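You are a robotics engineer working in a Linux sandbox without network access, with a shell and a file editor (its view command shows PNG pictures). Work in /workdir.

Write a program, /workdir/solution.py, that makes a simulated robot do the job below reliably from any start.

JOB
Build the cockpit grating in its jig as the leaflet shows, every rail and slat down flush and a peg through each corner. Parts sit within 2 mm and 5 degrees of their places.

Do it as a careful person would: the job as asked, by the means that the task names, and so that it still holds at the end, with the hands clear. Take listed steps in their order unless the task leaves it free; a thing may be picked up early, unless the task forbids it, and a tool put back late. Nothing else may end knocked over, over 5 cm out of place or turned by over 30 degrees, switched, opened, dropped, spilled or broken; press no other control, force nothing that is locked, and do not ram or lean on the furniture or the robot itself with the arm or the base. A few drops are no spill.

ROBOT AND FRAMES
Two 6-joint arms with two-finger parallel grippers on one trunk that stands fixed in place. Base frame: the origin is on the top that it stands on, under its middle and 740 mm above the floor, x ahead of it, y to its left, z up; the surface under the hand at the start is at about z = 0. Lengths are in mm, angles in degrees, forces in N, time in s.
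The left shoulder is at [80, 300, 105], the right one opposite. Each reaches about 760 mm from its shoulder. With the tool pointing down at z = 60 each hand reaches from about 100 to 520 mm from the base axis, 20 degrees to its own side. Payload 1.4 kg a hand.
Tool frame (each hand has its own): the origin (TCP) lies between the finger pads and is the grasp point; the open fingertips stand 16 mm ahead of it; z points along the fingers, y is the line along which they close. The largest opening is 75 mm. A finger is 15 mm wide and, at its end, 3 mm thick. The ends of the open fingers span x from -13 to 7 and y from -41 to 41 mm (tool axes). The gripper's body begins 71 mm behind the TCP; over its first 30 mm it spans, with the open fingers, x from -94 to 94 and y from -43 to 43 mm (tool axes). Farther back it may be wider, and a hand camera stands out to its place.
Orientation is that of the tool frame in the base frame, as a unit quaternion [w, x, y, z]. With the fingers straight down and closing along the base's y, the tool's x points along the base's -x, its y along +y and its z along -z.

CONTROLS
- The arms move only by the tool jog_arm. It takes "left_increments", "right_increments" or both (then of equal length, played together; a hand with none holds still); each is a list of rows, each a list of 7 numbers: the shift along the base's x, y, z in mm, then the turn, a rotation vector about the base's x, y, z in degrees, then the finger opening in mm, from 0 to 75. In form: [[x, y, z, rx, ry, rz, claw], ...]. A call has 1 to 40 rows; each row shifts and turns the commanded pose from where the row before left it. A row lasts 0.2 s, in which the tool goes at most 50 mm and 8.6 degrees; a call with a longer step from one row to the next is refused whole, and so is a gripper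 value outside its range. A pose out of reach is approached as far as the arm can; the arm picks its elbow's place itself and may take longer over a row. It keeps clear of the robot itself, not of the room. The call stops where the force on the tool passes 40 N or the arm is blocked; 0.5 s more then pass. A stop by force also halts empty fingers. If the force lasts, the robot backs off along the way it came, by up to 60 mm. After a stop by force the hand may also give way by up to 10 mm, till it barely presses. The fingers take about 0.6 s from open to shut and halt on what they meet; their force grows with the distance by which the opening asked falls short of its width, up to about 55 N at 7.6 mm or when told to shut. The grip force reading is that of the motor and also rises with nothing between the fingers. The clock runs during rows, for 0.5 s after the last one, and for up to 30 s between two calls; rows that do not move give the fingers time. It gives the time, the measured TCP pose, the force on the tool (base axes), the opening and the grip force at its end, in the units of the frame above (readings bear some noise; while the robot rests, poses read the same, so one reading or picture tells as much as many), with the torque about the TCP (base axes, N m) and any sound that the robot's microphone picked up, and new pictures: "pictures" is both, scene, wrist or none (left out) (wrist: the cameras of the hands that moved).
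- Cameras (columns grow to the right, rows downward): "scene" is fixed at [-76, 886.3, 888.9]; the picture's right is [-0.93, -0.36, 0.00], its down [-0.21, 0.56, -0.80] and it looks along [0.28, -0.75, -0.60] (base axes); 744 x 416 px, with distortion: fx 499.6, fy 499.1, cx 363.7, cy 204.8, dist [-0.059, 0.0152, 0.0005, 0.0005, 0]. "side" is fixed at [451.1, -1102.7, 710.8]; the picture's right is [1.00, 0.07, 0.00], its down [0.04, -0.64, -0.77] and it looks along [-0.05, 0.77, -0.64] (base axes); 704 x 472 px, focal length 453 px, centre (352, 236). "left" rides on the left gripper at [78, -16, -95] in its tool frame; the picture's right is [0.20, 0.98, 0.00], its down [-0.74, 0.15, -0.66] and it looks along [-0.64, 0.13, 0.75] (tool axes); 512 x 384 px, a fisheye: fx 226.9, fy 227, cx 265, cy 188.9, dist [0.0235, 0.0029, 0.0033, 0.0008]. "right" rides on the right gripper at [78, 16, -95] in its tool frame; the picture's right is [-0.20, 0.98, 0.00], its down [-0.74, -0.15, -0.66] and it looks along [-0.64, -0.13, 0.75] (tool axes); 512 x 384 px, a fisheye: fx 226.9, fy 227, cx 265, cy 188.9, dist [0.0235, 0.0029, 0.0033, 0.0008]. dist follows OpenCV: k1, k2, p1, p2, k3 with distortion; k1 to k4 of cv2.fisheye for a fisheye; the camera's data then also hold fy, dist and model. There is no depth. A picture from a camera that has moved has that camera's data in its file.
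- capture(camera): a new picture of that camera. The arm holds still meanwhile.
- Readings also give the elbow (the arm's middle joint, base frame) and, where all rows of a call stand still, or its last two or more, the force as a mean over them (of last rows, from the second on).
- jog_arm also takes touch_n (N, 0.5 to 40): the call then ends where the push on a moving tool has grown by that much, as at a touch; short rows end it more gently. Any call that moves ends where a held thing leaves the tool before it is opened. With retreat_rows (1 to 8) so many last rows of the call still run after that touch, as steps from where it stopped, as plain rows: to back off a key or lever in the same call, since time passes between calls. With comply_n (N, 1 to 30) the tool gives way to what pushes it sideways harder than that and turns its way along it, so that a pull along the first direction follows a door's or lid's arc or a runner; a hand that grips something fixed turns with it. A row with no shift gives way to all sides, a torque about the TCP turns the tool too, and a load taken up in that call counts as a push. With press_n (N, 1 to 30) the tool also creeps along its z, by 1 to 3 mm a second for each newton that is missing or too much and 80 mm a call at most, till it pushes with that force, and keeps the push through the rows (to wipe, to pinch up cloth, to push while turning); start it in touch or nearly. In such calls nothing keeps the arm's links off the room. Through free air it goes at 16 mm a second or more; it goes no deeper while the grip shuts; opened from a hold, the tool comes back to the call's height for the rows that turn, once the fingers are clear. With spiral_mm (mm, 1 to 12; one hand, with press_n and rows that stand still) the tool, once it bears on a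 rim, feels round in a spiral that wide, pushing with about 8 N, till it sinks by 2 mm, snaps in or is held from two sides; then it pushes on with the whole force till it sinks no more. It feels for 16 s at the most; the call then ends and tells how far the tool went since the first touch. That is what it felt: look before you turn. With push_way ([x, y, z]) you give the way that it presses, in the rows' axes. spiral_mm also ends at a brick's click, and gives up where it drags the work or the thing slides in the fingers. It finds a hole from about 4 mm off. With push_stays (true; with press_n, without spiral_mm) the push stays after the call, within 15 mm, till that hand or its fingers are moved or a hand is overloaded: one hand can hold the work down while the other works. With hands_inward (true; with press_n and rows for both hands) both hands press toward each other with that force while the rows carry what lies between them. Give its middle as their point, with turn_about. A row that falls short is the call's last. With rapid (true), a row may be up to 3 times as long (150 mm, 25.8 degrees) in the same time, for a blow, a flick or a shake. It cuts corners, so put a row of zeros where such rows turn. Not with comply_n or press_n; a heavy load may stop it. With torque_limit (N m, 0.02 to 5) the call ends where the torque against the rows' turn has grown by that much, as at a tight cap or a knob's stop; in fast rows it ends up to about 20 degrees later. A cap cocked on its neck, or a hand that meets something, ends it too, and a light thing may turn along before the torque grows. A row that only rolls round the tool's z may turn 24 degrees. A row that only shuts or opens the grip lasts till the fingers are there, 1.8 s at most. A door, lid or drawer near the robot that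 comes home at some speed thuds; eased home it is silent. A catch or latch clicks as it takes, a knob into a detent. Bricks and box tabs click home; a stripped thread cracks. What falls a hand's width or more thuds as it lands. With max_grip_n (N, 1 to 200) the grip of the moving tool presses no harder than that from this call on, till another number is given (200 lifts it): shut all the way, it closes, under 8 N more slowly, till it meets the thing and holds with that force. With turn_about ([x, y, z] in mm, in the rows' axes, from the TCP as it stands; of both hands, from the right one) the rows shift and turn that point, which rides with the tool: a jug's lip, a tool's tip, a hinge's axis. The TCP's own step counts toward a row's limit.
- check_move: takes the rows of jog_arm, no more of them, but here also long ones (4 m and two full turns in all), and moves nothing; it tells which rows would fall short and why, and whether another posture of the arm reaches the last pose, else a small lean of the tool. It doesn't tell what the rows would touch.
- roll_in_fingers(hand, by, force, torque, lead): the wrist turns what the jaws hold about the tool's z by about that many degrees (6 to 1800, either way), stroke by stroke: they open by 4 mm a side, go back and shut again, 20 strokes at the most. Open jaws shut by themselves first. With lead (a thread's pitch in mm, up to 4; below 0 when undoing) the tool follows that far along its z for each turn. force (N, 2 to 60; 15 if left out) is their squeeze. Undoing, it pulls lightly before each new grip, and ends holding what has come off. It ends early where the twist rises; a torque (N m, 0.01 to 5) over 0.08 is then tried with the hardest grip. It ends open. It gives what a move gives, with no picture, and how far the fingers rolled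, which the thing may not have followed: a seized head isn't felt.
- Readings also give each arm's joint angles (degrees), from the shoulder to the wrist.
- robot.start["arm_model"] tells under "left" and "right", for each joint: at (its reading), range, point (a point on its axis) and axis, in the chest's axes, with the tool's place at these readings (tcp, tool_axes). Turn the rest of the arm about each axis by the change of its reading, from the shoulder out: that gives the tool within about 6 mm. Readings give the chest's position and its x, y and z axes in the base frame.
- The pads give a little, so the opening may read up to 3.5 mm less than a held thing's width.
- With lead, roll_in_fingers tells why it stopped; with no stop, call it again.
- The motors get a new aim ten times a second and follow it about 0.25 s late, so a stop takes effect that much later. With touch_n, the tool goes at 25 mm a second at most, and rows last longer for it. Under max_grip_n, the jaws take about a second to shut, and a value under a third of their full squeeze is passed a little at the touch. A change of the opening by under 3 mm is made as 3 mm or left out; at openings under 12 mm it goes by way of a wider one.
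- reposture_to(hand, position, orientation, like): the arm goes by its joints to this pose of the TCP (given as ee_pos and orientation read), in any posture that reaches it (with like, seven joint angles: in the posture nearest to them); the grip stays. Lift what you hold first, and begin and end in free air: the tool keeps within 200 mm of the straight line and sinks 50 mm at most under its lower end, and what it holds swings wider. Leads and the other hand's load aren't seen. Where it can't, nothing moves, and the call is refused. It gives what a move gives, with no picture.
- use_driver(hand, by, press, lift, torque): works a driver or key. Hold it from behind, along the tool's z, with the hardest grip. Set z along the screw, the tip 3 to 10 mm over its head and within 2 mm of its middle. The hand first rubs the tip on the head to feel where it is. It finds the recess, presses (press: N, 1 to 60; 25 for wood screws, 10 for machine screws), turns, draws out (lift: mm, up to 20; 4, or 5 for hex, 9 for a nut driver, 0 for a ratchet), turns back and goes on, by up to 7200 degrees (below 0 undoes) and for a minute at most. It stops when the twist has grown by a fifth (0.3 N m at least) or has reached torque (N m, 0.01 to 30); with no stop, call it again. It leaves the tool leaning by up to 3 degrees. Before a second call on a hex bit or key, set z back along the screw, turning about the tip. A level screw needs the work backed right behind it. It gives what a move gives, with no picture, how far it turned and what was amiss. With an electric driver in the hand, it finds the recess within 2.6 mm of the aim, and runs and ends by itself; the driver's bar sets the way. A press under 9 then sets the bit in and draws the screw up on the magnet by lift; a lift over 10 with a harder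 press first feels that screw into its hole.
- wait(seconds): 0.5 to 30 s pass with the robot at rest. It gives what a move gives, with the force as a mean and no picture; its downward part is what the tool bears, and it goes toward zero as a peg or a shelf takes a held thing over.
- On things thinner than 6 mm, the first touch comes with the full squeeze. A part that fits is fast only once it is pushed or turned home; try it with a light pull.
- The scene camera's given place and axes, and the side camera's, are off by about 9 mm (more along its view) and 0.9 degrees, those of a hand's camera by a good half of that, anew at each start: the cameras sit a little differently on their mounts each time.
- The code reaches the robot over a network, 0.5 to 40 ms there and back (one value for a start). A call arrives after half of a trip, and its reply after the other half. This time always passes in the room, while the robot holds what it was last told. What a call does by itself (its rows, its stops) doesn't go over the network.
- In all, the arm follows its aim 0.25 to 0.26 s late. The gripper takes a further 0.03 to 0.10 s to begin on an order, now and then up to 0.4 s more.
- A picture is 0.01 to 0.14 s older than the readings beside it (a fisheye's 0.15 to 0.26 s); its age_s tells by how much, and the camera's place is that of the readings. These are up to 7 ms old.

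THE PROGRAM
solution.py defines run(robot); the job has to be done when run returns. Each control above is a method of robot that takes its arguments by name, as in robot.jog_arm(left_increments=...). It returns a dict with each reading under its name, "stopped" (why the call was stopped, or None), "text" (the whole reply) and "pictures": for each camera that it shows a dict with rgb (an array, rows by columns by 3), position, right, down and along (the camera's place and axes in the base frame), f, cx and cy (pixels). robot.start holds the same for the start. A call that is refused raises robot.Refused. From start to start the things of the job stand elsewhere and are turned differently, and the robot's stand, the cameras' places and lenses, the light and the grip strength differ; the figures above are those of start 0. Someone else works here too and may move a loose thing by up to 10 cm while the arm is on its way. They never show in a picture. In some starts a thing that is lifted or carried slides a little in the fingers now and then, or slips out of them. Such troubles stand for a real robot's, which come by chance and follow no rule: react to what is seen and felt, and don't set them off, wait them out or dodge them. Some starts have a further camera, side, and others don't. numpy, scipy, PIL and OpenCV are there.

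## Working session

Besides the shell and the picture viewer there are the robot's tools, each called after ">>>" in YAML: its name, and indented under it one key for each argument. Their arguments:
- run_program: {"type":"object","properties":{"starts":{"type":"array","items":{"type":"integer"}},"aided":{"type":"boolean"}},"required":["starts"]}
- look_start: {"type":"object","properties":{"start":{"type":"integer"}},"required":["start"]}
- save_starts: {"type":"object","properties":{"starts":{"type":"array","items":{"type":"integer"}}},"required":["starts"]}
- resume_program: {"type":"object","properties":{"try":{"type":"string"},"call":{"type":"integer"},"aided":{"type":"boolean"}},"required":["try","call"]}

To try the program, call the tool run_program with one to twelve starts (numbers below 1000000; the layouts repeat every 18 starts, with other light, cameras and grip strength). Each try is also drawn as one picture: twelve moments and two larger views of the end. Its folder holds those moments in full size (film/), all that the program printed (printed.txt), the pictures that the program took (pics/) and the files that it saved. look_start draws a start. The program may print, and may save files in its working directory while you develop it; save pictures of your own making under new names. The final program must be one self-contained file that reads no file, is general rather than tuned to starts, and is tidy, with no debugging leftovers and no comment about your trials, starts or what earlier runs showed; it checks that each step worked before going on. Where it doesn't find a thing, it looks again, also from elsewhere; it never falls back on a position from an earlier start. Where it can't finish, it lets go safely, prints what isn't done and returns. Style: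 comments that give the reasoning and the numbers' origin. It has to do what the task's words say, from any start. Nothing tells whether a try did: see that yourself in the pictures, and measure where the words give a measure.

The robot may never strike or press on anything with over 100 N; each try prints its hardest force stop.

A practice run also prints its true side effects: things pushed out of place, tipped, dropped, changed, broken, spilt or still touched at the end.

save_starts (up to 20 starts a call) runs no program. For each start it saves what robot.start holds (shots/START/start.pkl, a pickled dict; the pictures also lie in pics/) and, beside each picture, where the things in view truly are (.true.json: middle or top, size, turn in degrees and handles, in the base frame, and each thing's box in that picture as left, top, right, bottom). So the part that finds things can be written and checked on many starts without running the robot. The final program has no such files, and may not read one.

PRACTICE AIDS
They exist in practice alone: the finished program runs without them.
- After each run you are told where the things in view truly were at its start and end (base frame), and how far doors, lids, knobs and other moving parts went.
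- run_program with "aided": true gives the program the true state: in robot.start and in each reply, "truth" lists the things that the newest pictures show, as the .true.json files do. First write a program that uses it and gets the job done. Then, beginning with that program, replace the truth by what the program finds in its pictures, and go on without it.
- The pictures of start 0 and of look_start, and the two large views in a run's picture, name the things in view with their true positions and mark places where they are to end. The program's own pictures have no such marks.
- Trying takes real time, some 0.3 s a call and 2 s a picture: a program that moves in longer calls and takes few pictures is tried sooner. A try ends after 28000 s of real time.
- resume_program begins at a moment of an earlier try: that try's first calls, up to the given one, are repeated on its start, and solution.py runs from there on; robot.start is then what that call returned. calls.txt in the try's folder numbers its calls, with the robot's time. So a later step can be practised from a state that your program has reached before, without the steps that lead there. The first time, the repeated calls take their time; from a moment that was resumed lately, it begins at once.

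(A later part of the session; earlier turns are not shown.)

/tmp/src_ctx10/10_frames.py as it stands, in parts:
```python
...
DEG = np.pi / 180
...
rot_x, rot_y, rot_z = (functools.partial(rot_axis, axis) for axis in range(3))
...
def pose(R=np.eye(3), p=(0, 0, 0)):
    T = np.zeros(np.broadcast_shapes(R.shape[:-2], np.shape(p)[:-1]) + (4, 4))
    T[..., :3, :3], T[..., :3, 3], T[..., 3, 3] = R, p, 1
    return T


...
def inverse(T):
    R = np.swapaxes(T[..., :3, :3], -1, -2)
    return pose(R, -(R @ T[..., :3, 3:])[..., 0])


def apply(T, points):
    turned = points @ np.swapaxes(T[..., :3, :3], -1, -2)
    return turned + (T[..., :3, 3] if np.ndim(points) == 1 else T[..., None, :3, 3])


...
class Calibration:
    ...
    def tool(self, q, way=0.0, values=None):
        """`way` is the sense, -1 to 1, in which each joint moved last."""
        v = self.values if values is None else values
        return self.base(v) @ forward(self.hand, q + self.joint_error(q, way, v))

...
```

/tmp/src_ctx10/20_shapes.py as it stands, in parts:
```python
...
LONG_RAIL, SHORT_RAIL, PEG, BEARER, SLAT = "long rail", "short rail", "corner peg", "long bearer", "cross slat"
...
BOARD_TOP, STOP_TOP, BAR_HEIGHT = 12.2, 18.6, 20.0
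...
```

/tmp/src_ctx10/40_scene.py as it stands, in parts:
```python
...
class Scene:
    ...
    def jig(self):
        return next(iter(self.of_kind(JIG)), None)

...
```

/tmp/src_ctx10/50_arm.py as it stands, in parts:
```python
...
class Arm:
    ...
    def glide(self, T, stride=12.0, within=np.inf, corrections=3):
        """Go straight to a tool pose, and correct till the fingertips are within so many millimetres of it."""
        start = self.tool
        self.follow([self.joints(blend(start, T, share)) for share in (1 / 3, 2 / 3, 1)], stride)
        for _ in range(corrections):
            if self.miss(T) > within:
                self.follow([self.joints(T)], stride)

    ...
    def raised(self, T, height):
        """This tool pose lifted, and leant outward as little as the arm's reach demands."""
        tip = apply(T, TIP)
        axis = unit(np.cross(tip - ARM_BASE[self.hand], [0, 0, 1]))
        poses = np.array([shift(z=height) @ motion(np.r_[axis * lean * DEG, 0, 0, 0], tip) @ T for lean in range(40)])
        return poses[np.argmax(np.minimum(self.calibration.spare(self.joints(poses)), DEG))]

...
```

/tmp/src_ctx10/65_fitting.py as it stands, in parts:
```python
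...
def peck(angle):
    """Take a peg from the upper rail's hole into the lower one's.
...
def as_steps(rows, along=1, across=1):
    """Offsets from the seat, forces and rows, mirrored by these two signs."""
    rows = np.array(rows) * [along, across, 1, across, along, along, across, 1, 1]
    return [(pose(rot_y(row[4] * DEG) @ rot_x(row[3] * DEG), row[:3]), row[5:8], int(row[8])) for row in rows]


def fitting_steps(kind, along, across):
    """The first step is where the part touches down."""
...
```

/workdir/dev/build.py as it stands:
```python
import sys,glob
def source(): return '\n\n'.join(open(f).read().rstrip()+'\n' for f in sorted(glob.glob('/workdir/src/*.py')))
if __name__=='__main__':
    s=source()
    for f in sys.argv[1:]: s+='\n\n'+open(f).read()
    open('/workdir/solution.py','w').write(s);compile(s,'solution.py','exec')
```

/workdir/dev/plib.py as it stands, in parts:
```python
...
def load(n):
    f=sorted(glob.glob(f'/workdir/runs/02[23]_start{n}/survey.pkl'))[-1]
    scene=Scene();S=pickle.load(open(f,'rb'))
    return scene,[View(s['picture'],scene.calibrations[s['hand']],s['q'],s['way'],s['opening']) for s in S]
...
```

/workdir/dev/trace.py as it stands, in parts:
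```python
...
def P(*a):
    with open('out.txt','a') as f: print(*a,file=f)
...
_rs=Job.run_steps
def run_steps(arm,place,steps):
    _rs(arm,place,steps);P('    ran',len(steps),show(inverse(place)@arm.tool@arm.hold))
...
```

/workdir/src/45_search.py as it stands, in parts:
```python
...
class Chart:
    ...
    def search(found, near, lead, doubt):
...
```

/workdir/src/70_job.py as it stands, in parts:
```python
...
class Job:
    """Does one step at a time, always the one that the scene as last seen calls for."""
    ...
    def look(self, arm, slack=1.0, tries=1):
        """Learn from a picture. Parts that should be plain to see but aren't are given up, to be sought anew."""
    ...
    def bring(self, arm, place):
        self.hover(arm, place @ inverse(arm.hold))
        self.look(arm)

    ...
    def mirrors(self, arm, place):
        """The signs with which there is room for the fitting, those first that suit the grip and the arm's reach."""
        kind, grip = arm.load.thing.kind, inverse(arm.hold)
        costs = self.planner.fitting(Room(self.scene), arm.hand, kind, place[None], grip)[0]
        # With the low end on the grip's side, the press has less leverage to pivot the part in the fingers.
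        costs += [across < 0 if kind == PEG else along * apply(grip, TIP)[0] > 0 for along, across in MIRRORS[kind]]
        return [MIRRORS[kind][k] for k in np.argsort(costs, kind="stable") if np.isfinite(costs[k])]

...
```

```bash
cd /workdir && python dev/s.py 034
```

```text
034_start36  S50 50:lr(358,-29)rW+ 72:lr(392,41)rW+ 95:sr(303,-487)rW[117 rej sr(519,-193)]+ 121:sr(156,-488)rW+ 144:cp(210,-277)rW+ 165:cp(233,-615)r[179 !slipped out (test)][179 lost cp(269,-466)]I 185:cp(384,-624)r[198 !slipped out (test)][198 lost cp(491,-461)]I 204:cp(542,-658)r[216 !slipped out (test)][216 lost cp(571,-406)]I 223:cp(197,-412)rD 240:cp(301,-445)rWpWppppW~[276 !the part doesn't go in]D 284:CHECK 290:cp(148,-18)lW+ 311:cp(471,-518)rD 334:cp(231,-699)rWppppp+ 365:cp(569,-359)r[368 lost cs(744,-491)][368 !something has been moved]I[370 lost cp(572,-361)] 372:cp(569,-359)rD 398:cp(307,-634)rD 415:cp(315,-460)rWp+ #439 t833 END cpu 93 mem 345 open {'long bearer': [0, 1, 2], 'cross slat': [0, 1, 2, 3, 4]} 

034_start37  S50 50:lr(321,51)r[54 lost lr(321,51)][54 !something has been moved]I 60:lr(342,-28)rWWW[96 !the part doesn't go in]D 104:CHECK 104:lr(371,41)rW+ 124:lr(147,-10)lD 142:lr(348,41)r[156 !slipped out (test)][156 lost lr(403,-67)]I 162:lr(392,-31)rW+ 186:sr(156,-504)r[198 !slipped out (test)][198 lost sr(267,-372)]I 205:sr(262,-392)r[217 !slipped out (test)][217 lost sr(274,-370)]I 223:sr(268,-381)rW+ 243:sr(201,-332)rW+ 266:cp(437,-318)r[278 !slipped out (test)][278 lost cp(296,-287)]I S319{'corner peg': 1} 319:cp(511,-339)rW+ 343:cp(545,-460)rWpppppWpppppWppppp[394 !the part doesn't go in]D 402:CHECK 409:cp(192,-14)rWpppppWpp+ 446:cp(561,-696)rD 464:cp(269,-710)rW+ S520{'corner peg': 1} 520:CHECK S564{'corner peg': 1}II S610{'corner peg': 1} S644{'corner peg': 1}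 S678{'corner peg': 1}II #691 t1467 END cpu 188 mem 335 open {'corner peg': [3], 'long bearer': [0, 1, 2], 'cross slat': [0, 1, 2, 3, 4]} 

034_start39  S50 50:lr(389,42)rW+ 76:lr(334,-27)rW+ 100:sr(303,-491)rW+ 121:sr(197,-324)rW+ 144:cp(241,-533)r[159 !slipped out (test)][159 lost cp(282,-330)]I S199 199:cp(108,-414)rW+ 219:cp(415,-551)rD[233 !slipped out (test)][233 lost cp(345,-645)]I 241:cp(590,-543)rW+ 268:cp(368,-656)rWpppppWpppppWp[313 !the part doesn't go in]D 321:CHECK 329:cp(287,-8)r[341 !slipped out (test)][341 lost cp(267,-101)]I S381{'corner peg': 1} 381:cp(144,-516)r[!!384 None | ["right hand out of reach, approached as far as the arm ][384 !the arm was stopped] 385:cp(145,-517)rD 403:cp(230,-611)rW+ S461{'corner peg': 1} 461:CHECK S503{'corner peg': 1} S537{'corner peg': 1} S571{'corner peg': 1} S605{'corner peg': 1} #606 t1284 END cpu 165 mem 336 open {'corner peg': [3], 'long bearer': [0, 1, 2], 'cross slat': [0, 1, 2, 3, 4]} 

034_start41  S50 50:lr(370,38)rW+ 71:lr(299,-36)rW+ 92:sr(302,-454)rW+ 112:sr(174,-510)rW+ 133:cp(332,-594)r[145 !slipped out (test)][145 lost cp(518,-323)]I 151:cp(148,-368)r[163 !slipped out (test)][163 lost cp(256,-284)]I 169:cp(568,-553)r[183 !slipped out (test)][183 lost cp(563,-465)]I 191:cp(589,-519)rW[220 rej cp(520,-284)]+ 226:cp(542,-330)rD 245:cp(279,-704)rW+ 265:cp(555,-505)rD 282:cp(430,34)rWpppppWpppppW+[327 lost cp(94,-281)]I 332:CHECK[340 lost cp(94,-281)]I[345 lost cp(95,-281)]I[347 !no free way] S380[380 lost cp(94,-282)]I[385 lost cp(95,-281)]I[389 lost cp(95,-281)]I[393 lost cp(94,-282)]I #398 t818 END cpu 94 mem 296 open {'corner peg': [3], 'long bearer': [0, 1, 2], 'cross slat': [0, 1, 2, 3, 4]} 

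034_start44  S50 50:lr(267,11)rW+ 70:lr(208,-49)rW+ 91:sr(-8,-477)rW+ 111:sr(177,-423)rW+ 132:cp(133,-559)rW+ 155:cp(145,-592)rW+ 175:cp(418,-537)r[188 !slipped out (test)][188 lost cp(391,-345)]I 194:cp(573,-603)rD[209 !slipped out (test)][209 lost cp(472,-299)]I 216:cp(428,-373)rD 236:cp(145,-646)rD 254:cp(176,-469)r[266 !slipped out (test)][266 lost cp(215,-433)]I 272:cp(126,-437)rD 289:cp(144,-528)rD 306:cp(56,-523)rWpppppWpppppWppppp[355 !the part doesn't go in]D 363:CHECK 370:cp(184,-19)lW+ 393:cp(482,-260)rD 412:cp(133,-672)rW+ #433 t812 END cpu 86 mem 373 open {'long bearer': [0, 1, 2], 'cross slat': [0, 1, 2, 3, 4]} 

034_start46  S50 50:lr(255,439)lW+ 73:lr(405,351)lD 90:lr(121,659)lW+ 113:sr(239,-11)lW+ 135:sr(134,57)lW+ 161:cp(397,-53)r[175 !slipped out (test)][175 lost cp(365,-33)]I 182:cp(391,-269)r[194 !slipped out (test)][194 lost cp(397,-217)]I 201:cp(547,-318)rWpW+ 235:cp(568,-250)rD 252:cp(135,120)l[266 !slipped out (test)][266 lost cp(180,147)]I 272:cp(407,-17)rD 292:cp(131,-143)l[305 !slipped out (test)][305 lost cp(205,-93)]I 312:cp(190,-89)lW+ 334:cp(428,-232)rD 352:cp(200,-127)lWpppppWpppppWppppp[404 !the part doesn't go in]D 412:CHECK 418:cp(251,383)l[430 !slipped out (test)][430 lost cp(251,297)]I S471{'corner peg': 1} 471:cp(194,159)rD 489:cp(212,-122)lWWpppppWppppp[545 !the part doesn't go in]D 554:CHECK[560 rej sr(252,207)]P[564 rej sr(252,208)]P[569 rej sr(252,207)]_pickle.PicklingError: Can't pickle <class '<run_path>.Thing'>: import of module '<run_path>' failed
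 

034_start48  S50 50:cs(464,-392)rD 67:lr(396,39)rW+ 89:lr(358,-28)rW+ 111:sr(136,-525)r~W+ 132:sr(311,-461)r[144 !slipped out (test)][144 lost sr(354,-441)]I 151:sr(325,-455)rW+ 174:cp(236,-386)r[186 !slipped out (test)][186 lost cp(261,-290)]I 192:cp(372,-331)rWpp+ 214:cp(415,-387)r[226 !slipped out (test)][226 lost cp(457,-363)]I 232:cp(664,-533)rD[!!243 None | ['heard: thud']][245 !slipped out (test)][245 lost cp(508,-545)]I 251:cp(458,-377)rWpWppppWpppp[295 !the part doesn't go in]D 303:CHECK 310:cp(303,-19)rWpppppW+ 342:cp(567,-569)rD[!!355 stopped in row 20 (right hand): the held thing left the tool; t][355 !the corner peg slipped out][355 lost cp(199,-505)]I 362:cp(215,-542)rD 379:cp(98,-523)rWppp+ 404:cp(272,-377)rD 421:cp(220,-518)rWWW+ #459 t902 END cpu 92 mem 586 open {'long bearer': [0, 1, 2], 'cross slat': [0, 1, 2, 3, 4]} 

034_start50  S50 50:lr(390,57)rW+ 70:lr(381,-19)lD 88:lr(137,-57)rW+ 110:sr(316,-425)rW[133 rej sr(516,-187)]+ 137:sr(235,-428)rW+ 160:cp(226,-575)r[172 !slipped out (test)][172 lost cp(276,-506)]I 178:cp(435,-528)rWp+ 202:cp(560,-416)r[216 !slipped out (test)][216 lost cp(566,-338)]I 223:cp(603,-580)rD[!!233 None | ['heard: thud']][235 !slipped out (test)][235 lost cp(583,-274)]I 241:cp(255,-516)rW+ 265:cp(574,-303)rD 283:cp(414,-11)lWpppppW[!!317 None | ["left hand out of reach, approached as far as the arm c][317 !the arm was stopped]D 330:cp(365,73)l[342 !slipped out (test)][342 lost cp(343,36)]I 348:cp(358,66)l[365 !slipped out (test)][365 lost cp(247,-95)]I 374:cp(307,-217)rWpppppWppppWppppp[421 !the part doesn't go in]D 429:CHECK 435:cp(269,21)rWpppppW+ 467:cp(549,-314)rD 485:cp(384,44)rW+ #512 t992 END cpu 93 mem 295 open {'long bearer': [0, 1, 2], 'cross slat': [0, 1, 2, 3, 4]} 
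```

```bash
cd /workdir && cat src/65_fitting.py; awk '/^#240 /,/^#311 /' runs/034_start36/out.txt | grep -v "glide\|review" | cut -c1-170
```

```text
# ---------------------------------------------------------------- how a part is worked into its seat
# The joints have under half a millimetre of play and no lead-in, and the arm is good to one or
# two. So a part comes down tilted and a little to one side, till its low edge hangs in the opening;
# is pushed across till that edge meets the wall; and is levelled against the wall.
# A step is the part's x, y, z, roll and pitch from its seat, the force on it, and the rows it takes.

ASIDE, PRESS, SHOVE = 4.0, 4.0, 6.0


def into_corner(ends, sides, roll, pitch):
    """For a bar whose ends meet their walls at the height `ends`, and then its sides at `sides`."""
    return [(ASIDE, ASIDE, ends, roll, -pitch, 0, 0, -PRESS, 3),
            (0, ASIDE, ends - 2, roll, -pitch, -SHOVE, 0, -PRESS, 4),
            (0, ASIDE, sides + 1, roll, 0, -0.6 * SHOVE, 0, -PRESS, 4),
            (0, 0, sides, roll, 0, 0, -SHOVE, -PRESS, 4),
            (0, 0, sides - 3, 0, 0, 0, -SHOVE, -PRESS, 4),
            (0, 0, 0, 0, 0, 0, -0.4 * SHOVE, -6, 3)]


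def wiggle(height, sideways, down):
    """Press, with a sideways force that goes round, to free what hangs on an edge."""
    return [(0, 0, height, 0, 0, sideways * np.cos(a), sideways * np.sin(a), -down, 2) for a in np.arange(5) * np.pi / 2]


STOP_HEIGHT, HALF = STOP_TOP - BOARD_TOP, BAR_HEIGHT / 2
FITTING = {
    LONG_RAIL: into_corner(STOP_HEIGHT, STOP_HEIGHT, 7, 1),
    SHORT_RAIL: into_corner(HALF, STOP_HEIGHT, 0, 1.5),
    # A bearer's body finds its way between the short rails while it hangs free; then its tongues seek the pockets.
    BEARER: [(ASIDE, 6.5, BAR_HEIGHT - 1, 0, -3, 0, 0, 0, 2),
             (0, 6.5, BAR_HEIGHT - 1, 0, -3, -4, 0, 0, 4),
             (0, 6.5, HALF + 4, 0, 0, -3, 0, -1, 5),
             (0, 6, HALF + 1, 11, 0, 0, 0, -6, 5),
             (0, 0, HALF, 11, 0, 0, -8, -6, 6),
             (0, 0, HALF - 3, 0, 0, 0, -8, -6, 5),
             (0, 0, 0, 0, 0, 0, -0.4 * SHOVE, -6, 3)],
    # A slat finds the bearers' notches first, and then slides along in them till its own notches drop over the bearers.
    SLAT: [(ASIDE, ASIDE, BAR_HEIGHT, 8, 0, 0, 0, -PRESS, 3),
           (ASIDE, 0, BAR_HEIGHT - 1, 8, 0, 0, -SHOVE, -PRESS, 4),
           (ASIDE, 0, BAR_HEIGHT - 4, 0, 0, 0, -SHOVE, -PRESS, 4),
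           (ASIDE, 0, HALF + 4.5, 0, -5.5, 0, -0.3 * SHOVE, -2.5, 4),
           (0, 0, HALF + 4, 0, -5.5, -SHOVE, 0, -2.5, 6),
           (0, 0, HALF - 3, 0, 0, -0.6 * SHOVE, 0, -PRESS, 5),
           (0, 0, 0, 0, 0, 0, 0, -6, 3)],
    PEG: [(3.5, 0, BAR_HEIGHT - 0.5, 0, -13, 0, 0, -PRESS, 3),
          (0, 0, BAR_HEIGHT - 1, 0, -13, -4, 0, -PRESS, 4),
          (0, 0, BAR_HEIGHT - 4, 0, 0, -3, 0, -0.7 * PRESS, 5)]}
# The signs by which a fitting may be mirrored. A short rail has a wall only on its inner side till it is nearly down.
MIRRORS = {kind: list(itertools.product((1, -1), (-1,) if kind == SHORT_RAIL else (1, -1))) for kind in FITTING}


def peck(angle):
    """Take a peg from the upper rail's hole into the lower one's.

    It sticks on the lap between them if it comes down with any force sideways. So it is lifted off the
    lap, nudges the upper rail to where it can spring back from, and goes down free.
    """
    x, y = 5 * np.cos(angle), 5 * np.sin(angle)
    return [(0, 0, HALF + 4.5, 0, 0, 0, 0, 0, 3), (0, 0, HALF + 4.5, 0, 0, x, y, 0, 3), (0, 0, HALF + 4.5, 0, 0, 0, 0, 0, 3),
            (0, 0, HALF, 0, 0, 0, 0, -2, 3), (0, 0, 0, 0, 0, 0, 0, -PRESS, 3), (0, 0, 0, 0, 0, 0, 0, -PRESS, 1)]


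def as_steps(rows, along=1, across=1):
    """Offsets from the seat, forces and rows, mirrored by these two signs."""
    rows = np.array(rows) * [along, across, 1, across, along, along, across, 1, 1]
    return [(pose(rot_y(row[4] * DEG) @ rot_x(row[3] * DEG), row[:3]), row[5:8], int(row[8])) for row in rows]


def fitting_steps(kind, along, across):
    """The first step is where the part touches down."""
    if kind == PEG:
        # A peg has no length or width, so its second sign stands for a quarter turn of the way in.
        turn = pose(rot_z((1 - across) * np.pi / 4))
        return [(turn @ offset @ inverse(turn), turn[:3, :3] @ force, rows)
                for offset, force, rows in as_steps(FITTING[PEG] + peck(0), along)]
    return as_steps(FITTING[kind] + wiggle(0, 4, 9) + [(0, 0, 0, 0, 0, 0, 0, -5, 2)], along, across)
#240 t442 FETCH cp(301,-445) right tip [-2.  0. 21.] tilt 46 askew 0 spots 250 q [-48. -17.  61. -81.  33.  41.]
    look 242 drift 0.09 0.1  ['l(646,-134)0.07/91']
    look 244 drift 0.25 0.6  ['l(646,-134)0.00/78', 'cs(430,-701)0.41/121']
    gripped 10.1
    look 249 drift 0.13 0.4 hold [1.2 0.1 -0.0|0.1 -0.2 0.1] 0.69/6 ['l(646,-134)0.06/101']
#249 t456 PUTIN corner peg 1 gap 9.0 q [ 82.  -6.  57. -62. -43. 103.]
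    look 251 drift 0.09 0.5 hold [0.9 0.0 -0.1|0.0 0.0 0.0] 0.83/8 
   #251 t463 WORK (1, 1)
    look 254 drift 0.05 0.3 hold [0.8 -0.0 -0.1|-0.0 0.1 -0.0] 0.91/6 
      at [2.9 -0.7 31.5|0.0 -12.9 0.2]
    ran 10 [-1.5 -0.7 5.1|-0.0 1.3 0.0]
    ran 6 [-2.3 0.7 4.3|0.2 0.9 -0.4]
    look 258 drift 0.68 3.0 hold [0.9 0.1 -0.1|0.0 0.0 0.0] 0.50/7 
      END [-3.4 0.5 7.6|0.2 1.5 -0.5] F [-2.9, 0.2, 6.9]
   #260 t483 WORK (1, -1)
    look 262 drift 0.06 0.4 hold [1.1 0.1 -0.1|0.1 -0.1 0.0] 0.58/8 
      at [-0.0 3.7 30.5|13.1 -0.3 -0.3]
    ran 10 [-2.9 -0.4 5.1|-0.2 1.3 -0.5]
    ran 6 [-6.4 -0.1 14.0|-0.6 3.4 -0.6]
    ran 6 [-4.5 -2.4 11.7|-0.5 2.7 0.1]
    ran 6 [-3.3 0.2 6.2|-0.5 1.2 -0.5]
    ran 6 [-9.1 -4.9 15.7|-1.4 4.0 -0.5]
    look 269 drift 0.93 3.6 hold [1.1 0.0 -0.1|0.1 -0.1 0.0] 0.06/8 
      END [-10.2 -3.4 19.3|-1.1 4.9 -0.7] F [-1.7, 0.6, 11.2]
   #271 t512 WORK (-1, -1)
    SLIDE [1.1 -0.0 0.1|-0.0 -5.2 -0.1]
    look 273 drift 0.14 0.5 hold [5.9 0.1 -2.8|0.1 -14.5 0.4] 0.95/9 ['cp(255,-280)0.55/18']
      at [5.6 -1.8 34.7|-13.0 -14.1 1.3]
    look 274 drift 0.14 0.5 hold [6.0 0.2 -3.1|0.1 -14.5 0.5] 0.96/9 ['cp(255,-280)0.55/18']
      END [5.7 -1.7 35.0|-13.0 -14.1 1.3] F [-1.4, -0.1, 0.2]
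   #276 t517 MISHAP <run_path>.Mishap: the part doesn't go in
#276 t517 SETDOWN [143.6 -2.1 5.9|80.6 -61.2 80.6] 5.5
    look 278 drift 0.22 0.4 hold [5.9 0.2 -2.9|0.1 -14.6 0.6] 0.86/9 ['sr(256,-190)0.34/26']
    look 284 drift 0.10 0.9  ['sr(256,-190)0.33/25']
#284 t530 CHECK
    look 286 drift 0.08 0.2  
    look 288 drift 0.06 0.4  
    look 290 drift 0.14 0.6  ['l(646,-134)0.54/130']
#290 t545 FETCH cp(148,-18) left tip [-2.  0. 21.] tilt 46 askew -0 spots 250 q [-73. -12.  61. -97.  -1.   3.]
    look 293 drift 0.12 0.3  ['l(646,-134)0.16/113', 'cs(744,-490)0.47/28', 'sr(520,-191)0.54/76']
    look 295 drift 0.10 0.3  ['l(646,-134)0.16/96', 'cs(744,-490)0.49/11', 'lr(387,-280)0.36/49', 'cp(255,-280)0.25/11']
    gripped 10.3
    look 300 drift 0.04 0.2 hold [0.4 -0.1 -0.7|-0.1 -0.1 -0.1] 0.65/7 ['l(646,-134)0.15/106', 'cs(744,-490)0.42/25']
#300 t567 PUTIN corner peg 1 gap 9.0 q [-42.  42.  -7. -32. -45.  88.]
    look 302 drift 0.09 0.4 hold [0.7 -0.0 -0.8|-0.1 -0.3 -0.0] 0.82/6 ['l(646,-134)0.32/18']
   #302 t573 WORK (1, 1)
    look 304 drift 0.08 0.4 hold [0.8 0.0 -1.1|-0.1 -0.2 -0.0] 0.93/7 ['l(646,-134)0.05/21']
      at [3.6 0.7 28.9|0.1 -12.7 0.1]
    ran 10 [3.1 0.2 3.4|-0.0 -0.1 0.3]
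    look 307 drift 0.59 2.8 hold [0.8 0.1 -1.1|-0.1 -0.2 -0.0] 0.95/7 
      END [0.7 0.1 6.4|-0.3 0.4 0.1] F [0.2, 0.6, 6.6]
    look 311 drift 0.17 0.6  
   #311 t587 ACCEPT cp(256,-100) [ 0.8 -0.9] ['0.91/16'] ('truth', [263.0, -99.0, 29.0], 0, [12.0, 46.0])
#311 t587 FETCH cp(471,-518) right tip [ 2.9  0.  23.1] tilt 5 askew 0 spots 250 q [-33.  49. -32. -21.  -5. -72.]
```

```bash
cd /workdir && cat src/50_arm.py
```

```text
# ---------------------------------------------------------------- driving an arm

class Mishap(Exception):
    """A step didn't go as planned; the job goes on from what is then seen."""


class Arm:
    """One arm: what it was told, what it reads and what it holds.

    The joints are springs with dry friction. A joint that moves trails its `aim` by its
    friction, and it gives under weight; that `sag` is learnt on the way.
    """
    PLAY = 0.12 * DEG                                              # a joint's smallest useful step
    STIFFNESS = np.array([80, 80, 80, 10, 10, 10]) * 1e3           # N mm a radian, from pressing on the jig

    def __init__(self, robot, calibration):
        self.robot, self.calibration, self.hand = robot, calibration, calibration.hand
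        self.reply = robot.start
        self.q = read_joints(self.reply, self.hand)
        self.aim, self.way, self.sag = self.q.copy(), np.zeros(6), np.zeros(6)
        self.claw, self.load, self.retreat = min(self.opening, 75.0), None, None
        # By how much the last picture showed the hand to be off its calibrated pose; it holds nearby.
        self.drift = np.eye(4)

    @property
    def opening(self):
        return self.reply[self.hand + "_grip_width"]

    @property
    def tool(self):
        return self.drift @ self.calibration.tool(self.q, self.way)

    @property
    def hold(self):
        """The load's pose in the tool frame."""
        return self.calibration.mount() @ self.load.grasp

    def joints(self, T):
        """The readings at this tool pose, once the backlash is taken up on the way there."""
        T = inverse(self.drift) @ T
        step = self.calibration.joints(T, self.way) - self.q
        return self.calibration.joints(T, np.where(np.abs(step) > self.PLAY, np.sign(step), self.way))

    def friction(self, q):
        """How far each joint trails a slow aim; the shoulder's friction grows with the torque on it."""
        torque = abs(self.calibration.gravity_torque(q)[0] + Calibration.MEAN_TORQUE[0])
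        return np.array([0.22, 0.21 + 0.05 * torque, 0.37, 0.25, 0.3, 0.22]) * DEG

    def lift(self, q):
        """What to add to an aim against the weight of the arm and of its load."""
        if not self.load:
            return self.sag
        middle = apply(self.calibration.tool(q) @ self.hold, self.load.thing.middle)
        return self.sag + self.strain(q, middle, (0, 0, self.load.weight))

    def play(self, aims, claw=None):
        """Run a row for each of these commanded joint angles."""
        if not np.isfinite(aims).all():
            raise Mishap("a pose is out of reach")
        self.claw = self.claw if claw is None else float(claw)
        chain = [self.aim]
        for aim in np.clip(aims, JOINT_MIN - 1.5 * DEG, JOINT_MAX + 1.5 * DEG):
            chain += list(np.linspace(chain[-1], aim, 2 + int(self.length([chain[-1], aim], 46, 8)[0]))[1:])
        for first in range(0, len(chain) - 1, 40):
            chunk = chain[first:first + 41]
            rows = [[*twist[3:].tolist(), *(twist[:3] / DEG).tolist(), self.claw] for twist in self.twists(chunk)]
            self.reply = self.robot.jog_arm(**{self.hand + "_increments": rows})
            self.follow_backlash(np.array(chunk), read_joints(self.reply, self.hand))
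            cut_short = self.reply["stopped"] or re.search("out of reach|would meet", self.reply["text"])
            # After a stop the robot goes on from where it is.
            self.aim = self.q.copy() if cut_short else chunk[-1]
            if self.load and self.opening < self.load.width - 5:
                raise Mishap(f"the {self.load.thing.kind} slipped out")
            if cut_short:
                self.retreat = chain[max(0, first + np.abs(chunk - self.q).max(1).argmin() - 2)]
                raise Mishap("the arm was stopped")

    def back_off(self):
        """After a stop, go back a little along the way that led to it."""
        retreat, self.retreat = self.retreat, None
        if retreat is not None:
            self.follow([retreat], 12)

    def twists(self, points):
        poses = forward(self.hand, np.array(points))
        return np.array([twist_between(a, b, a[:3, 3]) for a, b in zip(poses, poses[1:])])

    def length(self, points, stride, turn):
        """How many rows of so many millimetres and degrees each step between these joint angles takes."""
        return (np.linalg.norm(self.twists(points).reshape(-1, 2, 3), axis=2) / [turn * DEG, stride]).max(1)

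    def follow_backlash(self, aims, end):
        """Note the sense in which each joint moved last on its way to `end`."""
        trail, slack = [self.q], 1.8 * self.friction(end)
        for aim in aims[1:-1] - self.lift(end):
            trail.append(np.clip(trail[-1], aim - slack, aim + slack))
        for step in np.diff([*trail, end], axis=0):
            self.way = np.clip(self.way + step / self.PLAY, -1, 1)
        self.q = end

    def paced(self, points, stride):
        """Joint angles along a polyline, one for each row, eased at both ends."""
        points = np.array([self.q, *points])
        fine = np.concatenate([np.linspace(a, b, 8, endpoint=False) for a, b in zip(points, points[1:])] + [points[-1:]])
        along = np.r_[0, np.cumsum(self.length(fine, stride, min(6.5, stride / 3)) + 1e-9)]
        pace = np.r_[0.4, np.ones(max(0, int(along[-1] - 0.5))), 0.75, 0.35]
        return np.array([np.interp(np.cumsum(pace) / pace.sum() * along[-1], along, joint) for joint in fine.T]).T

    def follow(self, points, stride=38.0, claw=None):
        """Go along a polyline of joint angles through free air, with each aim ahead by the friction."""
        if not np.isfinite(points).all():
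            raise Mishap("a pose is out of reach")
        aims, q, sense, lead = [], self.q, np.zeros(6), self.aim - self.q
        for goal in self.paced(points, stride):
            sense = np.where(np.abs(goal - q) > self.PLAY, np.sign(goal - q), sense)
            q = np.where(sense * (goal - q) > 0, goal, q)
            aims.append(q + np.where(sense, self.lift(goal) + self.friction(goal) * sense, lead))
        # The joints creep on for most of a second, and a picture is a quarter of a second old.
        self.play(aims + aims[-1:] * 2, claw)
        # Most of a miss is stick and slip, which doesn't recur.
        self.sag += 0.3 * np.abs(sense) * np.clip(q - self.q, -DEG, DEG)

    def glide(self, T, stride=12.0, within=np.inf, corrections=3):
        """Go straight to a tool pose, and correct till the fingertips are within so many millimetres of it."""
        start = self.tool
        self.follow([self.joints(blend(start, T, share)) for share in (1 / 3, 2 / 3, 1)], stride)
        for _ in range(corrections):
            if self.miss(T) > within:
                self.follow([self.joints(T)], stride)

    def miss(self, T):
        """How far the fingertips, or the corners of the load, are from where they would be at this tool pose."""
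        points = apply(self.hold, self.load.thing.box) if self.load else TIP[None]
        return np.linalg.norm(apply(self.tool, points) - apply(T, points), axis=1).max()

    def strain(self, q, point, force):
        """What to add to an aim so that the hand, staying at q, pushes with this force at this point."""
        frames = links(self.hand, q)
        point = apply(frames[-1] @ inverse(self.calibration.tool(q)), point)
        return np.array([T[:3, axis] @ np.cross(point - T[:3, 3], force)
                         for T, axis in zip(frames, (2, 1, 1, 1, 0, 2))]) / self.STIFFNESS

    def work(self, steps):
        """Go through steps in touch with something: each a tool pose, a point, the force there, and its rows."""
        aims, last, lead = [self.aim], self.q, self.aim - self.q - self.lift(self.q)
        for T, point, force, rows in steps:
            q = self.joints(T)
            strain = self.strain(q, point, force)
            # The lead over a joint's friction changes sides as far as the joint is to move or push the other way.
            friction = self.friction(q)
            lead = np.clip(lead + 3 * (q - last + strain), -friction, friction)
            aims += list(np.linspace(aims[-1], q + self.lift(q) + lead + strain, rows + 1)[1:])
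            last = q
        self.play(aims[1:])

    def relax(self):
        """Stop pushing."""
        self.play(np.linspace(self.aim, self.q + self.lift(self.q), 3)[1:])

    def grip(self, claw):
        self.play([self.aim], claw)

    def raised(self, T, height):
        """This tool pose lifted, and leant outward as little as the arm's reach demands."""
        tip = apply(T, TIP)
        axis = unit(np.cross(tip - ARM_BASE[self.hand], [0, 0, 1]))
        poses = np.array([shift(z=height) @ motion(np.r_[axis * lean * DEG, 0, 0, 0], tip) @ T for lean in range(40)])
        return poses[np.argmax(np.minimum(self.calibration.spare(self.joints(poses)), DEG))]

    def view(self):
        picture = self.robot.capture(camera=self.hand)["pictures"][self.hand]
        return View(picture, self.calibration, self.q, self.way, self.opening)
```

```bash
cd /workdir && cat > dev/pg.py <<'E'
"""table of peg insertions"""
import sys,glob,re
for run in sys.argv[1:]:
  for d in sorted(glob.glob('/workdir/runs/%s_start*'%run)):
    cur=None;tip=''
    for l in open(d+'/out.txt'):
        if 'FETCH' in l:
            if cur: print(cur);cur=None
            m=re.search(r'FETCH \S+ (\w).*tip \[(.*?)\] tilt (\d+)',l);tip='%s z%.0f t%s'%(m[1],float(m[2].split()[2]),m[3])
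        if 'PUTIN corner' in l:
            m=re.search(r'#(\d+).*peg (\d).*q \[(.*)\]',l);cur='%s #%s s%s %s q%s:'%(d.split('start')[-1],m[1],m[2],tip,','.join(x.strip('.') for x in m[3].split()))
        elif cur:
            if 'WORK' in l: cur+=' |'
            elif ' ran ' in l: cur+=' %.0f'%float(re.search(r'\[\S+ \S+ (\S+)\|',l)[1])
            elif 'END [' in l: cur+=' E%.1f'%float(re.search(r'\[\S+ \S+ (\S+)\|',l)[1])
            elif 'ACCEPT' in l: cur+=' OK'
            elif 'SLIDE' in l: cur+=' ~'
            elif 'MISHAP' in l: cur+=' !'
    if cur: print(cur)
E
python dev/pg.py 029 034 | cut -c1-150
```

```text
11 #603 s0 r z19 t10 q10,-14,42,-31,11,82: | 10 0 E1.0 OK
11 #625 s1 r z19 t0 q52,10,20,-31,1,55: | -0 E0.3 OK
11 #648 s2 r z20 t10 q-7,41,-22,-21,11,-96: | 6 16 E19.3 | -3 E-1.2 OK
11 #700 s3 r z21 t20 q12,48,-31,-22,21,-101: | -2 E-0.5 OK
18 #150 s0 r z19 t0 q-1,-7,37,-33,0,-28: | -1 E-0.4 OK
18 #172 s1 r z19 t0 q55,6,24,-33,1,67: | 8 8 -2 E0.0 OK
18 #194 s2 r z20 t10 q12,41,-22,-22,-10,95: | -1 E0.1 OK
18 #218 s3 r z19 t40 q28,27,3,-70,-17,-21: | 7 -1 E1.0 OK
22 #180 s2 r z19 t0 q8,41,-25,-20,1,99: | -3 E-0.7 OK
22 #201 s0 r z19 t10 q6,-17,43,-40,0,-4: | 8 8 8 8 8 8 E9.2 | 8 8 8 8 8 8 E9.1 | 8 8 -1 E-0.6 OK
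22 #251 s3 r z19 t40 q26,24,7,-76,-5,-7: | 6 -3 E0.1 OK
22 #299 s1 l z19 t10 q-61,42,-27,-23,3,32: | 1 E1.4 OK
24 #146 s0 r z19 t0 q-10,-10,40,-31,-2,81: | 8 8 8 8 -1 E-0.2 OK
24 #172 s1 r z19 t0 q34,-1,32,-31,-1,37: | -0 E1.2 OK
24 #196 s2 r z22 t30 q6,49,-28,-18,-31,79: | -1 E1.4 OK
24 #236 s3 r z20 t10 q21,44,-27,-19,-11,95: | -0 E1.8 OK
25 #153 s0 r z19 t0 q-3,-4,35,-29,1,-40: | -0 E0.1 OK
25 #173 s3 r z21 t20 q11,51,-36,-18,22,-100: | 7 17 E19.2 | -2 E-0.9 OK
25 #224 s1 l z19 t0 q-59,39,-23,-21,-1,87: | 2 E1.3 OK
25 #268 s2 r z20 t10 q11,46,-31,-14,-9,95: | -2 E-0.9 OK
28 #162 s0 r z19 t0 q60,42,-28,-17,2,-104: | -2 E0.3 OK
28 #186 s2 l z20 t10 q-13,47,-33,-19,-10,101: | -2 E-0.4 OK
28 #228 s1 l z19 t0 q-14,-17,45,-31,0,-94: | -0 E0.6 OK
28 #268 s3 l z19 t0 q-6,41,-26,-19,1,-102: | -3 E-1.0 OK
31 #178 s0 r z19 t10 q-6,-9,39,-36,4,26: | 10 10 9 10 1 E0.7 OK
31 #204 s1 r z19 t10 q34,1,29,-36,0,1: | 9 8 7 -1 E-0.4 OK
31 #229 s2 r z20 t10 q5,48,-33,-12,-10,105: | 1 E1.7 OK
31 #270 s3 r z22 t30 q3,53,-35,-16,31,-88: | 7 7 7 7 -0 E0.7 OK
33 #152 s1 r z19 t10 q58,21,4,-31,9,63: | 9 9 -0 E0.5 OK
33 #182 s2 r z21 t20 q3,47,-29,-19,20,-91: | -2 E-0.1 OK
33 #208 s3 r z19 t40 q34,37,-13,-65,-2,-1: | -2 E-0.1 OK
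33 #248 s0 r z19 t10 q34,-6,36,-36,8,58: | 9 0 E0.4 OK
36 #153 s0 r z19 t0 q-1,-7,37,-33,0,-28: | -0 E-0.2 OK
36 #176 s1 r z19 t0 q54,6,24,-33,1,67: !
36 #195 s2 r z19 t0 q8,42,-26,-19,0,98: !
36 #213 s2 r z19 t40 q6,18,16,-75,-13,-15: !
36 #249 s1 r z21 t46 q82,-6,57,-62,-43,103: | 5 4 E7.6 | 5 14 12 6 16 E19.3 | ~ E35.0 !
36 #300 s1 l z21 t46 q-42,42,-7,-32,-45,88: | 3 E6.4 OK
36 #345 s3 r z21 t46 q43,48,-19,-34,-44,95: | 8 8 7 7 6 2 E5.5 OK
36 #424 s2 r z19 t0 q-3,41,-25,-19,1,-101: | 6 -3 E-1.0 OK
37 #275 s0 r z19 t0 q-6,-14,43,-30,-1,-82: !
37 #329 s2 r z19 t0 q8,43,-29,-16,1,99: | -2 E-0.2 OK
37 #353 s1 r z20 t10 q61,3,29,-34,-9,91: | 8 8 8 8 8 8 E9.6 | 8 8 8 8 8 8 E9.4 | 8 8 8 8 8 8 E9.3 !
37 #419 s1 r z19 t0 q53,7,23,-32,1,68: | 8 9 8 9 8 8 E9.7 | 9 9 -1 E0.1 OK
37 #474 s0 r z19 t0 q19,-17,45,-29,0,102: | -1 E-0.2 OK
39 #156 s0 r z19 t0 q15,-7,38,-30,1,58: !
39 #208 s0 r z19 t0 q-3,-5,35,-30,1,-43: | 0 E0.0 OK
39 #255 s2 r z22 t30 q18,47,-25,-19,-29,85: | -2 E-0.9 OK
39 #277 s1 r z21 t46 q73,27,18,-20,-36,52: | 6 6 6 6 15 15 E17.8 | 5 6 5 6 15 15 E18.0 | 6 15 E17.9 !
39 #338 s1 r z19 t0 q52,6,25,-30,2,81: !
39 #414 s1 r z21 t46 q77,6,45,-48,-43,85: | 2 E3.9 OK
41 #142 s2 r z19 t10 q3,46,-34,-19,10,57: !
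41 #160 s0 r z20 t10 q-8,2,32,-26,8,-36: !
41 #180 s2 r z22 t30 q-14,41,-15,-29,32,-91: !
41 #204 s2 r z22 t30 q-14,41,-15,-29,32,-91: | -1 E2.0 OK
41 #254 s0 r z21 t46 q-36,13,39,-24,36,-45: | 2 E3.9 OK
41 #292 s1 r z21 t46 q75,27,18,-21,-35,52: | 7 7 6 6 6 7 E9.4 | 6 7 6 7 6 6 E9.2 | 3 E4.6 OK !
44 #141 s2 r z19 t0 q10,22,4,-28,1,78: | -2 E-0.8 OK
44 #164 s3 r z19 t0 q35,33,-11,-23,1,83: | -1 E-1.4 OK
44 #185 s1 r z19 t0 q76,-7,37,-32,1,73: !
44 #263 s1 r z19 t0 q53,-9,38,-32,1,-85: !
44 #315 s1 r z19 t0 q76,-10,39,-32,1,88: | 8 8 8 8 8 8 E8.7 | 8 8 8 7 8 7 E8.5 | 8 8 8 8 8 8 E8.4 !
44 #381 s1 l z19 t0 q-83,35,-16,-23,-1,-64: | -0 E1.2 OK
44 #421 s0 r z21 t46 q32,18,35,-12,-8,8: | 4 E5.0 OK
46 #172 s0 r z19 t0 q60,42,-28,-17,2,-105: !
46 #191 s0 r z19 t10 q65,45,-35,-23,4,10: !
46 #211 s0 r z20 t10 q56,39,-21,-23,12,-101: | 7 17 E19.4 | -1 E0.1 OK
46 #263 s1 l z19 t0 q-13,-17,45,-31,-0,-94: !
46 #302 s3 l z19 t0 q5,41,-25,-19,1,97: !
46 #322 s3 l z19 t0 q5,41,-25,-19,0,98: | -2 E-1.0 OK
46 #364 s1 l z19 t10 q-3,-16,44,-39,-4,-29: | 8 8 8 8 8 8 E9.1 | 8 8 8 8 8 8 E9.2 | 8 8 8 8 8 8 E9.2 !
46 #427 s1 l z19 t0 q-1,-6,36,-34,0,-2: !
46 #501 s1 l z19 t0 q-14,-17,45,-31,-0,-94: | 22 E28.9 | 10 10 10 10 10 10 E11.9 | 8 10 10 10 10 10 E10.9 !
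48 #183 s0 r z19 t10 q8,-15,43,-37,6,36: !
48 #201 s0 r z19 t10 q8,-15,43,-37,6,36: | 9 9 -0 E0.4 OK
48 #223 s2 r z19 t10 q3,45,-32,-23,4,26: !
48 #260 s1 r z21 t46 q79,17,31,-34,-41,64: | 5 15 E18.6 | 6 6 5 6 15 E18.9 | 6 6 6 6 16 E19.0 !
48 #319 s1 r z19 t0 q54,2,28,-33,1,95: | 9 9 9 9 9 9 E10.1 | -1 E0.0 OK
48 #388 s2 r z19 t0 q-3,42,-27,-17,0,-103: | 7 7 7 -2 E-0.7 OK
48 #430 s3 r z21 t46 q42,49,-20,-33,-44,93: | 5 E8.3 | 5 E8.4 | 3 E5.2 OK
50 #169 s1 r z19 t0 q53,7,23,-32,2,66: !
50 #188 s2 r z19 t10 q3,46,-34,-21,8,40: | 8 -2 E0.2 OK
50 #213 s3 r z21 t20 q34,49,-33,-21,-18,100: !
50 #254 s0 r z21 t46 q-42,5,49,-32,40,-57: | 3 E4.3 OK
50 #296 s1 l z21 t46 q-86,46,-17,-25,42,-75: | 6 6 6 6 6 6 E9.3 | !
50 #339 s1 l z19 t0 q-71,38,-21,-21,-1,-95: !
50 #362 s1 l z19 t0 q-59,39,-22,-21,-1,89: !
50 #383 s1 r z21 t46 q79,6,46,-49,-42,82: | 8 8 8 8 8 8 E9.9 | 8 8 7 8 18 E21.0 | 9 8 8 8 9 8 E10.4 !
50 #444 s1 r z19 t0 q35,2,28,-32,2,-97: | 9 8 8 8 8 8 E9.6 | -1 E-0.3 OK
50 #500 s3 r z21 t46 q41,49,-20,-33,-42,93: | 2 E4.7 OK
```

```bash
cd /workdir && f(){ awk "/^#$2 .*PUTIN/,/ACCEPT|MISHAP/" runs/$1/out.txt | grep " ran \|  at \|END\|WORK" | sed 's/.*WORK/W/; s/ *ran [0-9]*//; s/|[^]]*\]/]/; s/ F .*//; s/^ *//' | tr '\n' ' ' | sed 's/W (/\n W(/g'; echo; }; f 034_start37 353; f 034_start37 419; f 034_start44 315; f 034_start44 381;  f 034_start46 364; f 034_start48 319; f 034_start50 444; f 029_start22 201; grep -n "def peck\|peck" dev/*.py | head; ls runs | tr '\n' ' ' | cut -c1-1500
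```

```text
 W(1, 1) at [3.5 -1.2 32.0] [2.3 0.3 8.3] [-0.6 1.6 8.5] [-0.4 -0.2 8.0] [-0.7 1.4 8.2] [0.2 -0.2 8.0] [1.3 -0.4 7.9] END [-0.9 -0.1 9.6] 
 W(-1, 1) at [-4.1 0.5 32.5] [-1.2 1.9 8.2] [-1.3 2.1 8.2] [0.0 0.5 8.0] [-1.1 2.0 8.1] [-0.4 0.6 8.1] [0.9 0.2 8.0] END [-1.0 -0.1 9.4] 
 W(1, -1) at [-0.5 2.2 31.1] [-1.9 1.3 8.4] [-2.0 1.2 8.5] [-0.6 -0.6 8.0] [-0.9 0.7 8.4] [-1.3 -0.4 7.9] [0.7 -1.0 7.8] END [-1.5 -0.0 9.3] 

 W(1, 1) at [1.5 -0.1 31.7] [3.6 0.8 8.5] [-0.4 1.4 8.7] [1.0 0.4 8.3] [1.1 1.2 8.7] [-0.4 0.2 8.4] [3.4 1.0 8.5] END [1.6 0.3 9.7] 
 W(-1, 1) at [-3.3 -0.1 30.9] [-0.2 0.3 8.6] [0.8 0.9 8.6] [1.9 0.7 -0.9] END [1.1 0.6 0.1] 

 W(1, 1) at [3.5 0.1 30.2] [2.9 -0.1 8.1] [0.5 0.9 7.9] [1.6 0.5 8.0] [1.7 1.1 8.0] [0.8 0.4 7.8] [3.1 0.1 7.9] END [1.3 0.5 8.7] 
 W(1, -1) at [1.2 2.1 31.5] [2.1 0.2 7.7] [0.3 0.1 7.5] [2.2 -0.9 7.7] [1.1 0.3 7.3] [0.4 0.0 7.5] [2.8 -0.0 7.4] END [1.0 1.0 8.5] 
 W(-1, -1) at [0.3 -3.8 31.0] [1.4 0.6 7.5] [-0.4 1.1 7.7] [1.9 -0.3 7.7] [1.3 1.1 7.5] [0.9 1.3 7.6] [2.2 0.7 7.6] END [0.9 0.7 8.4] 

 W(1, 1) at [2.2 0.2 32.2] [3.4 -1.9 -0.1] END [0.8 -0.2 1.2] 

 W(1, 1) at [3.6 0.1 33.0] [0.3 -1.7 8.1] [-0.7 0.7 8.2] [0.7 -2.4 8.1] [-0.7 0.6 8.1] [-0.0 -0.9 7.9] [0.5 -1.6 8.2] END [0.2 -0.9 9.1] 
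 W(-1, 1) at [-2.5 -0.8 30.8] [-0.4 -0.3 8.2] [-0.6 0.3 8.2] [0.9 -2.2 8.2] [-0.5 0.4 8.3] [-0.3 -0.4 8.3] [0.6 -1.8 8.1] END [0.3 -0.8 9.2] 
 W(1, -1) at [-0.7 2.5 31.7] [-1.1 0.3 8.2] [-1.3 0.2 8.2] [0.2 -2.4 8.2] [-1.0 -0.1 8.1] [-0.4 -1.2 8.5] [-0.3 -1.9 8.3] END [0.1 -0.8 9.2] 

 W(1, 1) at [2.8 -0.6 30.6] [3.4 0.6 9.3] [0.2 1.7 9.1] [2.0 0.1 9.1] [0.9 1.9 9.0] [0.2 0.9 9.2] [2.3 1.0 9.0] END [1.1 0.3 10.1] 
 W(-1, 1) at [-3.4 0.6 31.2] [0.5 2.1 -1.0] END [1.1 0.1 0.0] 

 W(1, 1) at [3.5 0.9 30.3] [2.4 -1.0 8.7] [-0.3 -1.6 8.3] [0.9 -1.9 8.4] [1.8 -1.2 8.4] [-0.1 -2.0 8.4] [2.2 -0.5 8.5] END [1.4 -0.4 9.6] 
 W(-1, 1) at [-3.0 -0.1 31.0] [0.5 -1.5 -1.0] END [1.4 -0.7 -0.3] 

 W(-1, 1) at [-4.1 -0.2 32.0] [-1.2 -0.1 8.4] [-1.3 0.3 8.5] [-1.1 -2.0 8.2] [-1.5 0.8 8.3] [-1.4 -2.1 8.3] [-1.1 -0.5 8.3] END [-0.4 -0.7 9.2] 
 W(1, -1) at [-0.5 2.9 29.8] [-0.8 0.9 8.3] [-1.0 0.1 8.1] [-0.9 -1.5 8.0] [-0.9 0.5 8.1] [-0.9 -2.2 8.2] [-0.6 -0.8 8.0] END [-0.6 -0.3 9.1] 
 W(-1, -1) at [-0.2 -2.1 30.6] [-1.4 -1.6 7.9] [-1.5 0.7 8.2] [-1.5 -1.8 -1.1] END [-0.6 -1.0 -0.6] 
002_start0 003_start0 004_start0 005_start0 006_start1 007_start1 008_start0 009_start0 010_start0 011_start0 012_start0 013_start0 014_start0 015_start0 016_start0 016_start10 016_start6 017_start0 018_start0 019_start0 020_start0 021_start0 022_start0 022_start1 022_start2 022_start3 022_start4 022_start5 022_start6 022_start7 022_start8 023_start10 023_start12 023_start13 023_start14 023_start15 023_start16 023_start17 023_start2 023_start4 023_start9 024_start0 024_start1 024_start12 025_start12 026_start12 027_start10 027_start2 027_start3 027_start4 027_start5 027_start6 028_start0 029_start11 029_start18 029_start22 029_start24 029_start25 029_start28 029_start31 029_start33 030_start0 030_start1 030_start12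 030_start16 030_start2 030_start3 030_start5 030_start8 031_start16 032_start16 033_start16 034_start36 034_start37 034_start39 034_start41 034_start44 034_start46 034_start48 034_start50 
```

```bash
cd /workdir
cat > dev/z_lap.py <<'E'
RESUME='034_start37/state_353.pkl'
def lean(a,z,th,side,down,rows): return (0,0,z,-th*np.sin(a),th*np.cos(a),side*np.cos(a),side*np.sin(a),-down,rows)
STR={
 'peck':lambda a:peck(a),
 'D3':lambda a:[lean(a,13.5,0,-3,0,3),lean(a,9.5,3,-1.5,1.5,3),lean(a,9,3,4,2,4),lean(a,5,1.5,2,3,3),lean(a,0,0,0,4,3)],
 'star3':lambda a:[lean(a,8.5,3,4,2,5),lean(a,5,1.5,2,3,2)],
 'star0':lambda a:[lean(a,8.5,0,4,2,5),lean(a,5,0,2,3,2)],
}
ROUNDS=6
def put_in(j,arm,place,gap,number):
    thing,seat=arm.load.thing,inverse(j.scene.jig.T)@place
    seat[2,3]+=BOARD_TOP-apply(seat,thing.box)[:,2].min();j.bring(arm,j.scene.jig.T@seat);place=j.scene.jig.T@seat;j._place=place
    steps=fitting_steps(PEG,*j.mirrors(arm,place)[0]);touch=steps[0][0]
    arm.glide(arm.raised(place@touch@inverse(arm.hold),11.3),12,within=2.5);j.look(arm)
    arm.glide(arm.raised(place@touch@inverse(arm.hold),4.3),6,within=1.3);j.run_steps(arm,place,[(touch,np.zeros(3),3),*steps])
    z=lambda:(inverse(place)@arm.tool@arm.hold)[2,3]
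    def go(rows,p=None): _rs(arm,place if p is None else p,as_steps(rows))
    def attempt(name,p,a0,n=6):
        zs=[]
        for k in range(n):
            go(STR[name](a0+k*.8*np.pi),p);zs.append(round(z()))
            if z()<4.5 or z()>15: break
        return zs
    rng=np.random.default_rng(0);names=list(STR)
    for name in ('star3','D3','peck'):
        if z()>4.5: P('first',name,attempt(name,place,0))
    for r in range(ROUNDS):
        w,a0=rng.uniform(0,6.3,2);p=place@pose(rot_x(rng.normal()*.7*DEG)@rot_y(rng.normal()*.7*DEG),np.r_[rng.normal(size=2)*1.2,0]);out=''
        for name in names:
            for k in range(8):
                if z()>4.5: attempt(names[k%len(names)],place,k)
            if z()>4.5: P('stuck for good',z());raise KeyboardInterrupt
            go([lean(w,3,0,4,0,4),lean(w,13.5,0,1,0,5),lean(w,13.5,0,-4,0,4),lean(w,10,0,-2,2,3),lean(w,5,0,-1,3,2)],p)
            out+='  %s %s'%(name,attempt(name,p,a0) if z()>4.5 else 'in')
        j.look(arm,slack=6);P('ROUND',r,out)
    raise KeyboardInterrupt
Job.put_in=put_in
E
python dev/build.py dev/trace.py dev/z_lap.py; ls runs/034_start37/state_353.pkl
```

```text
runs/034_start37/state_353.pkl
```

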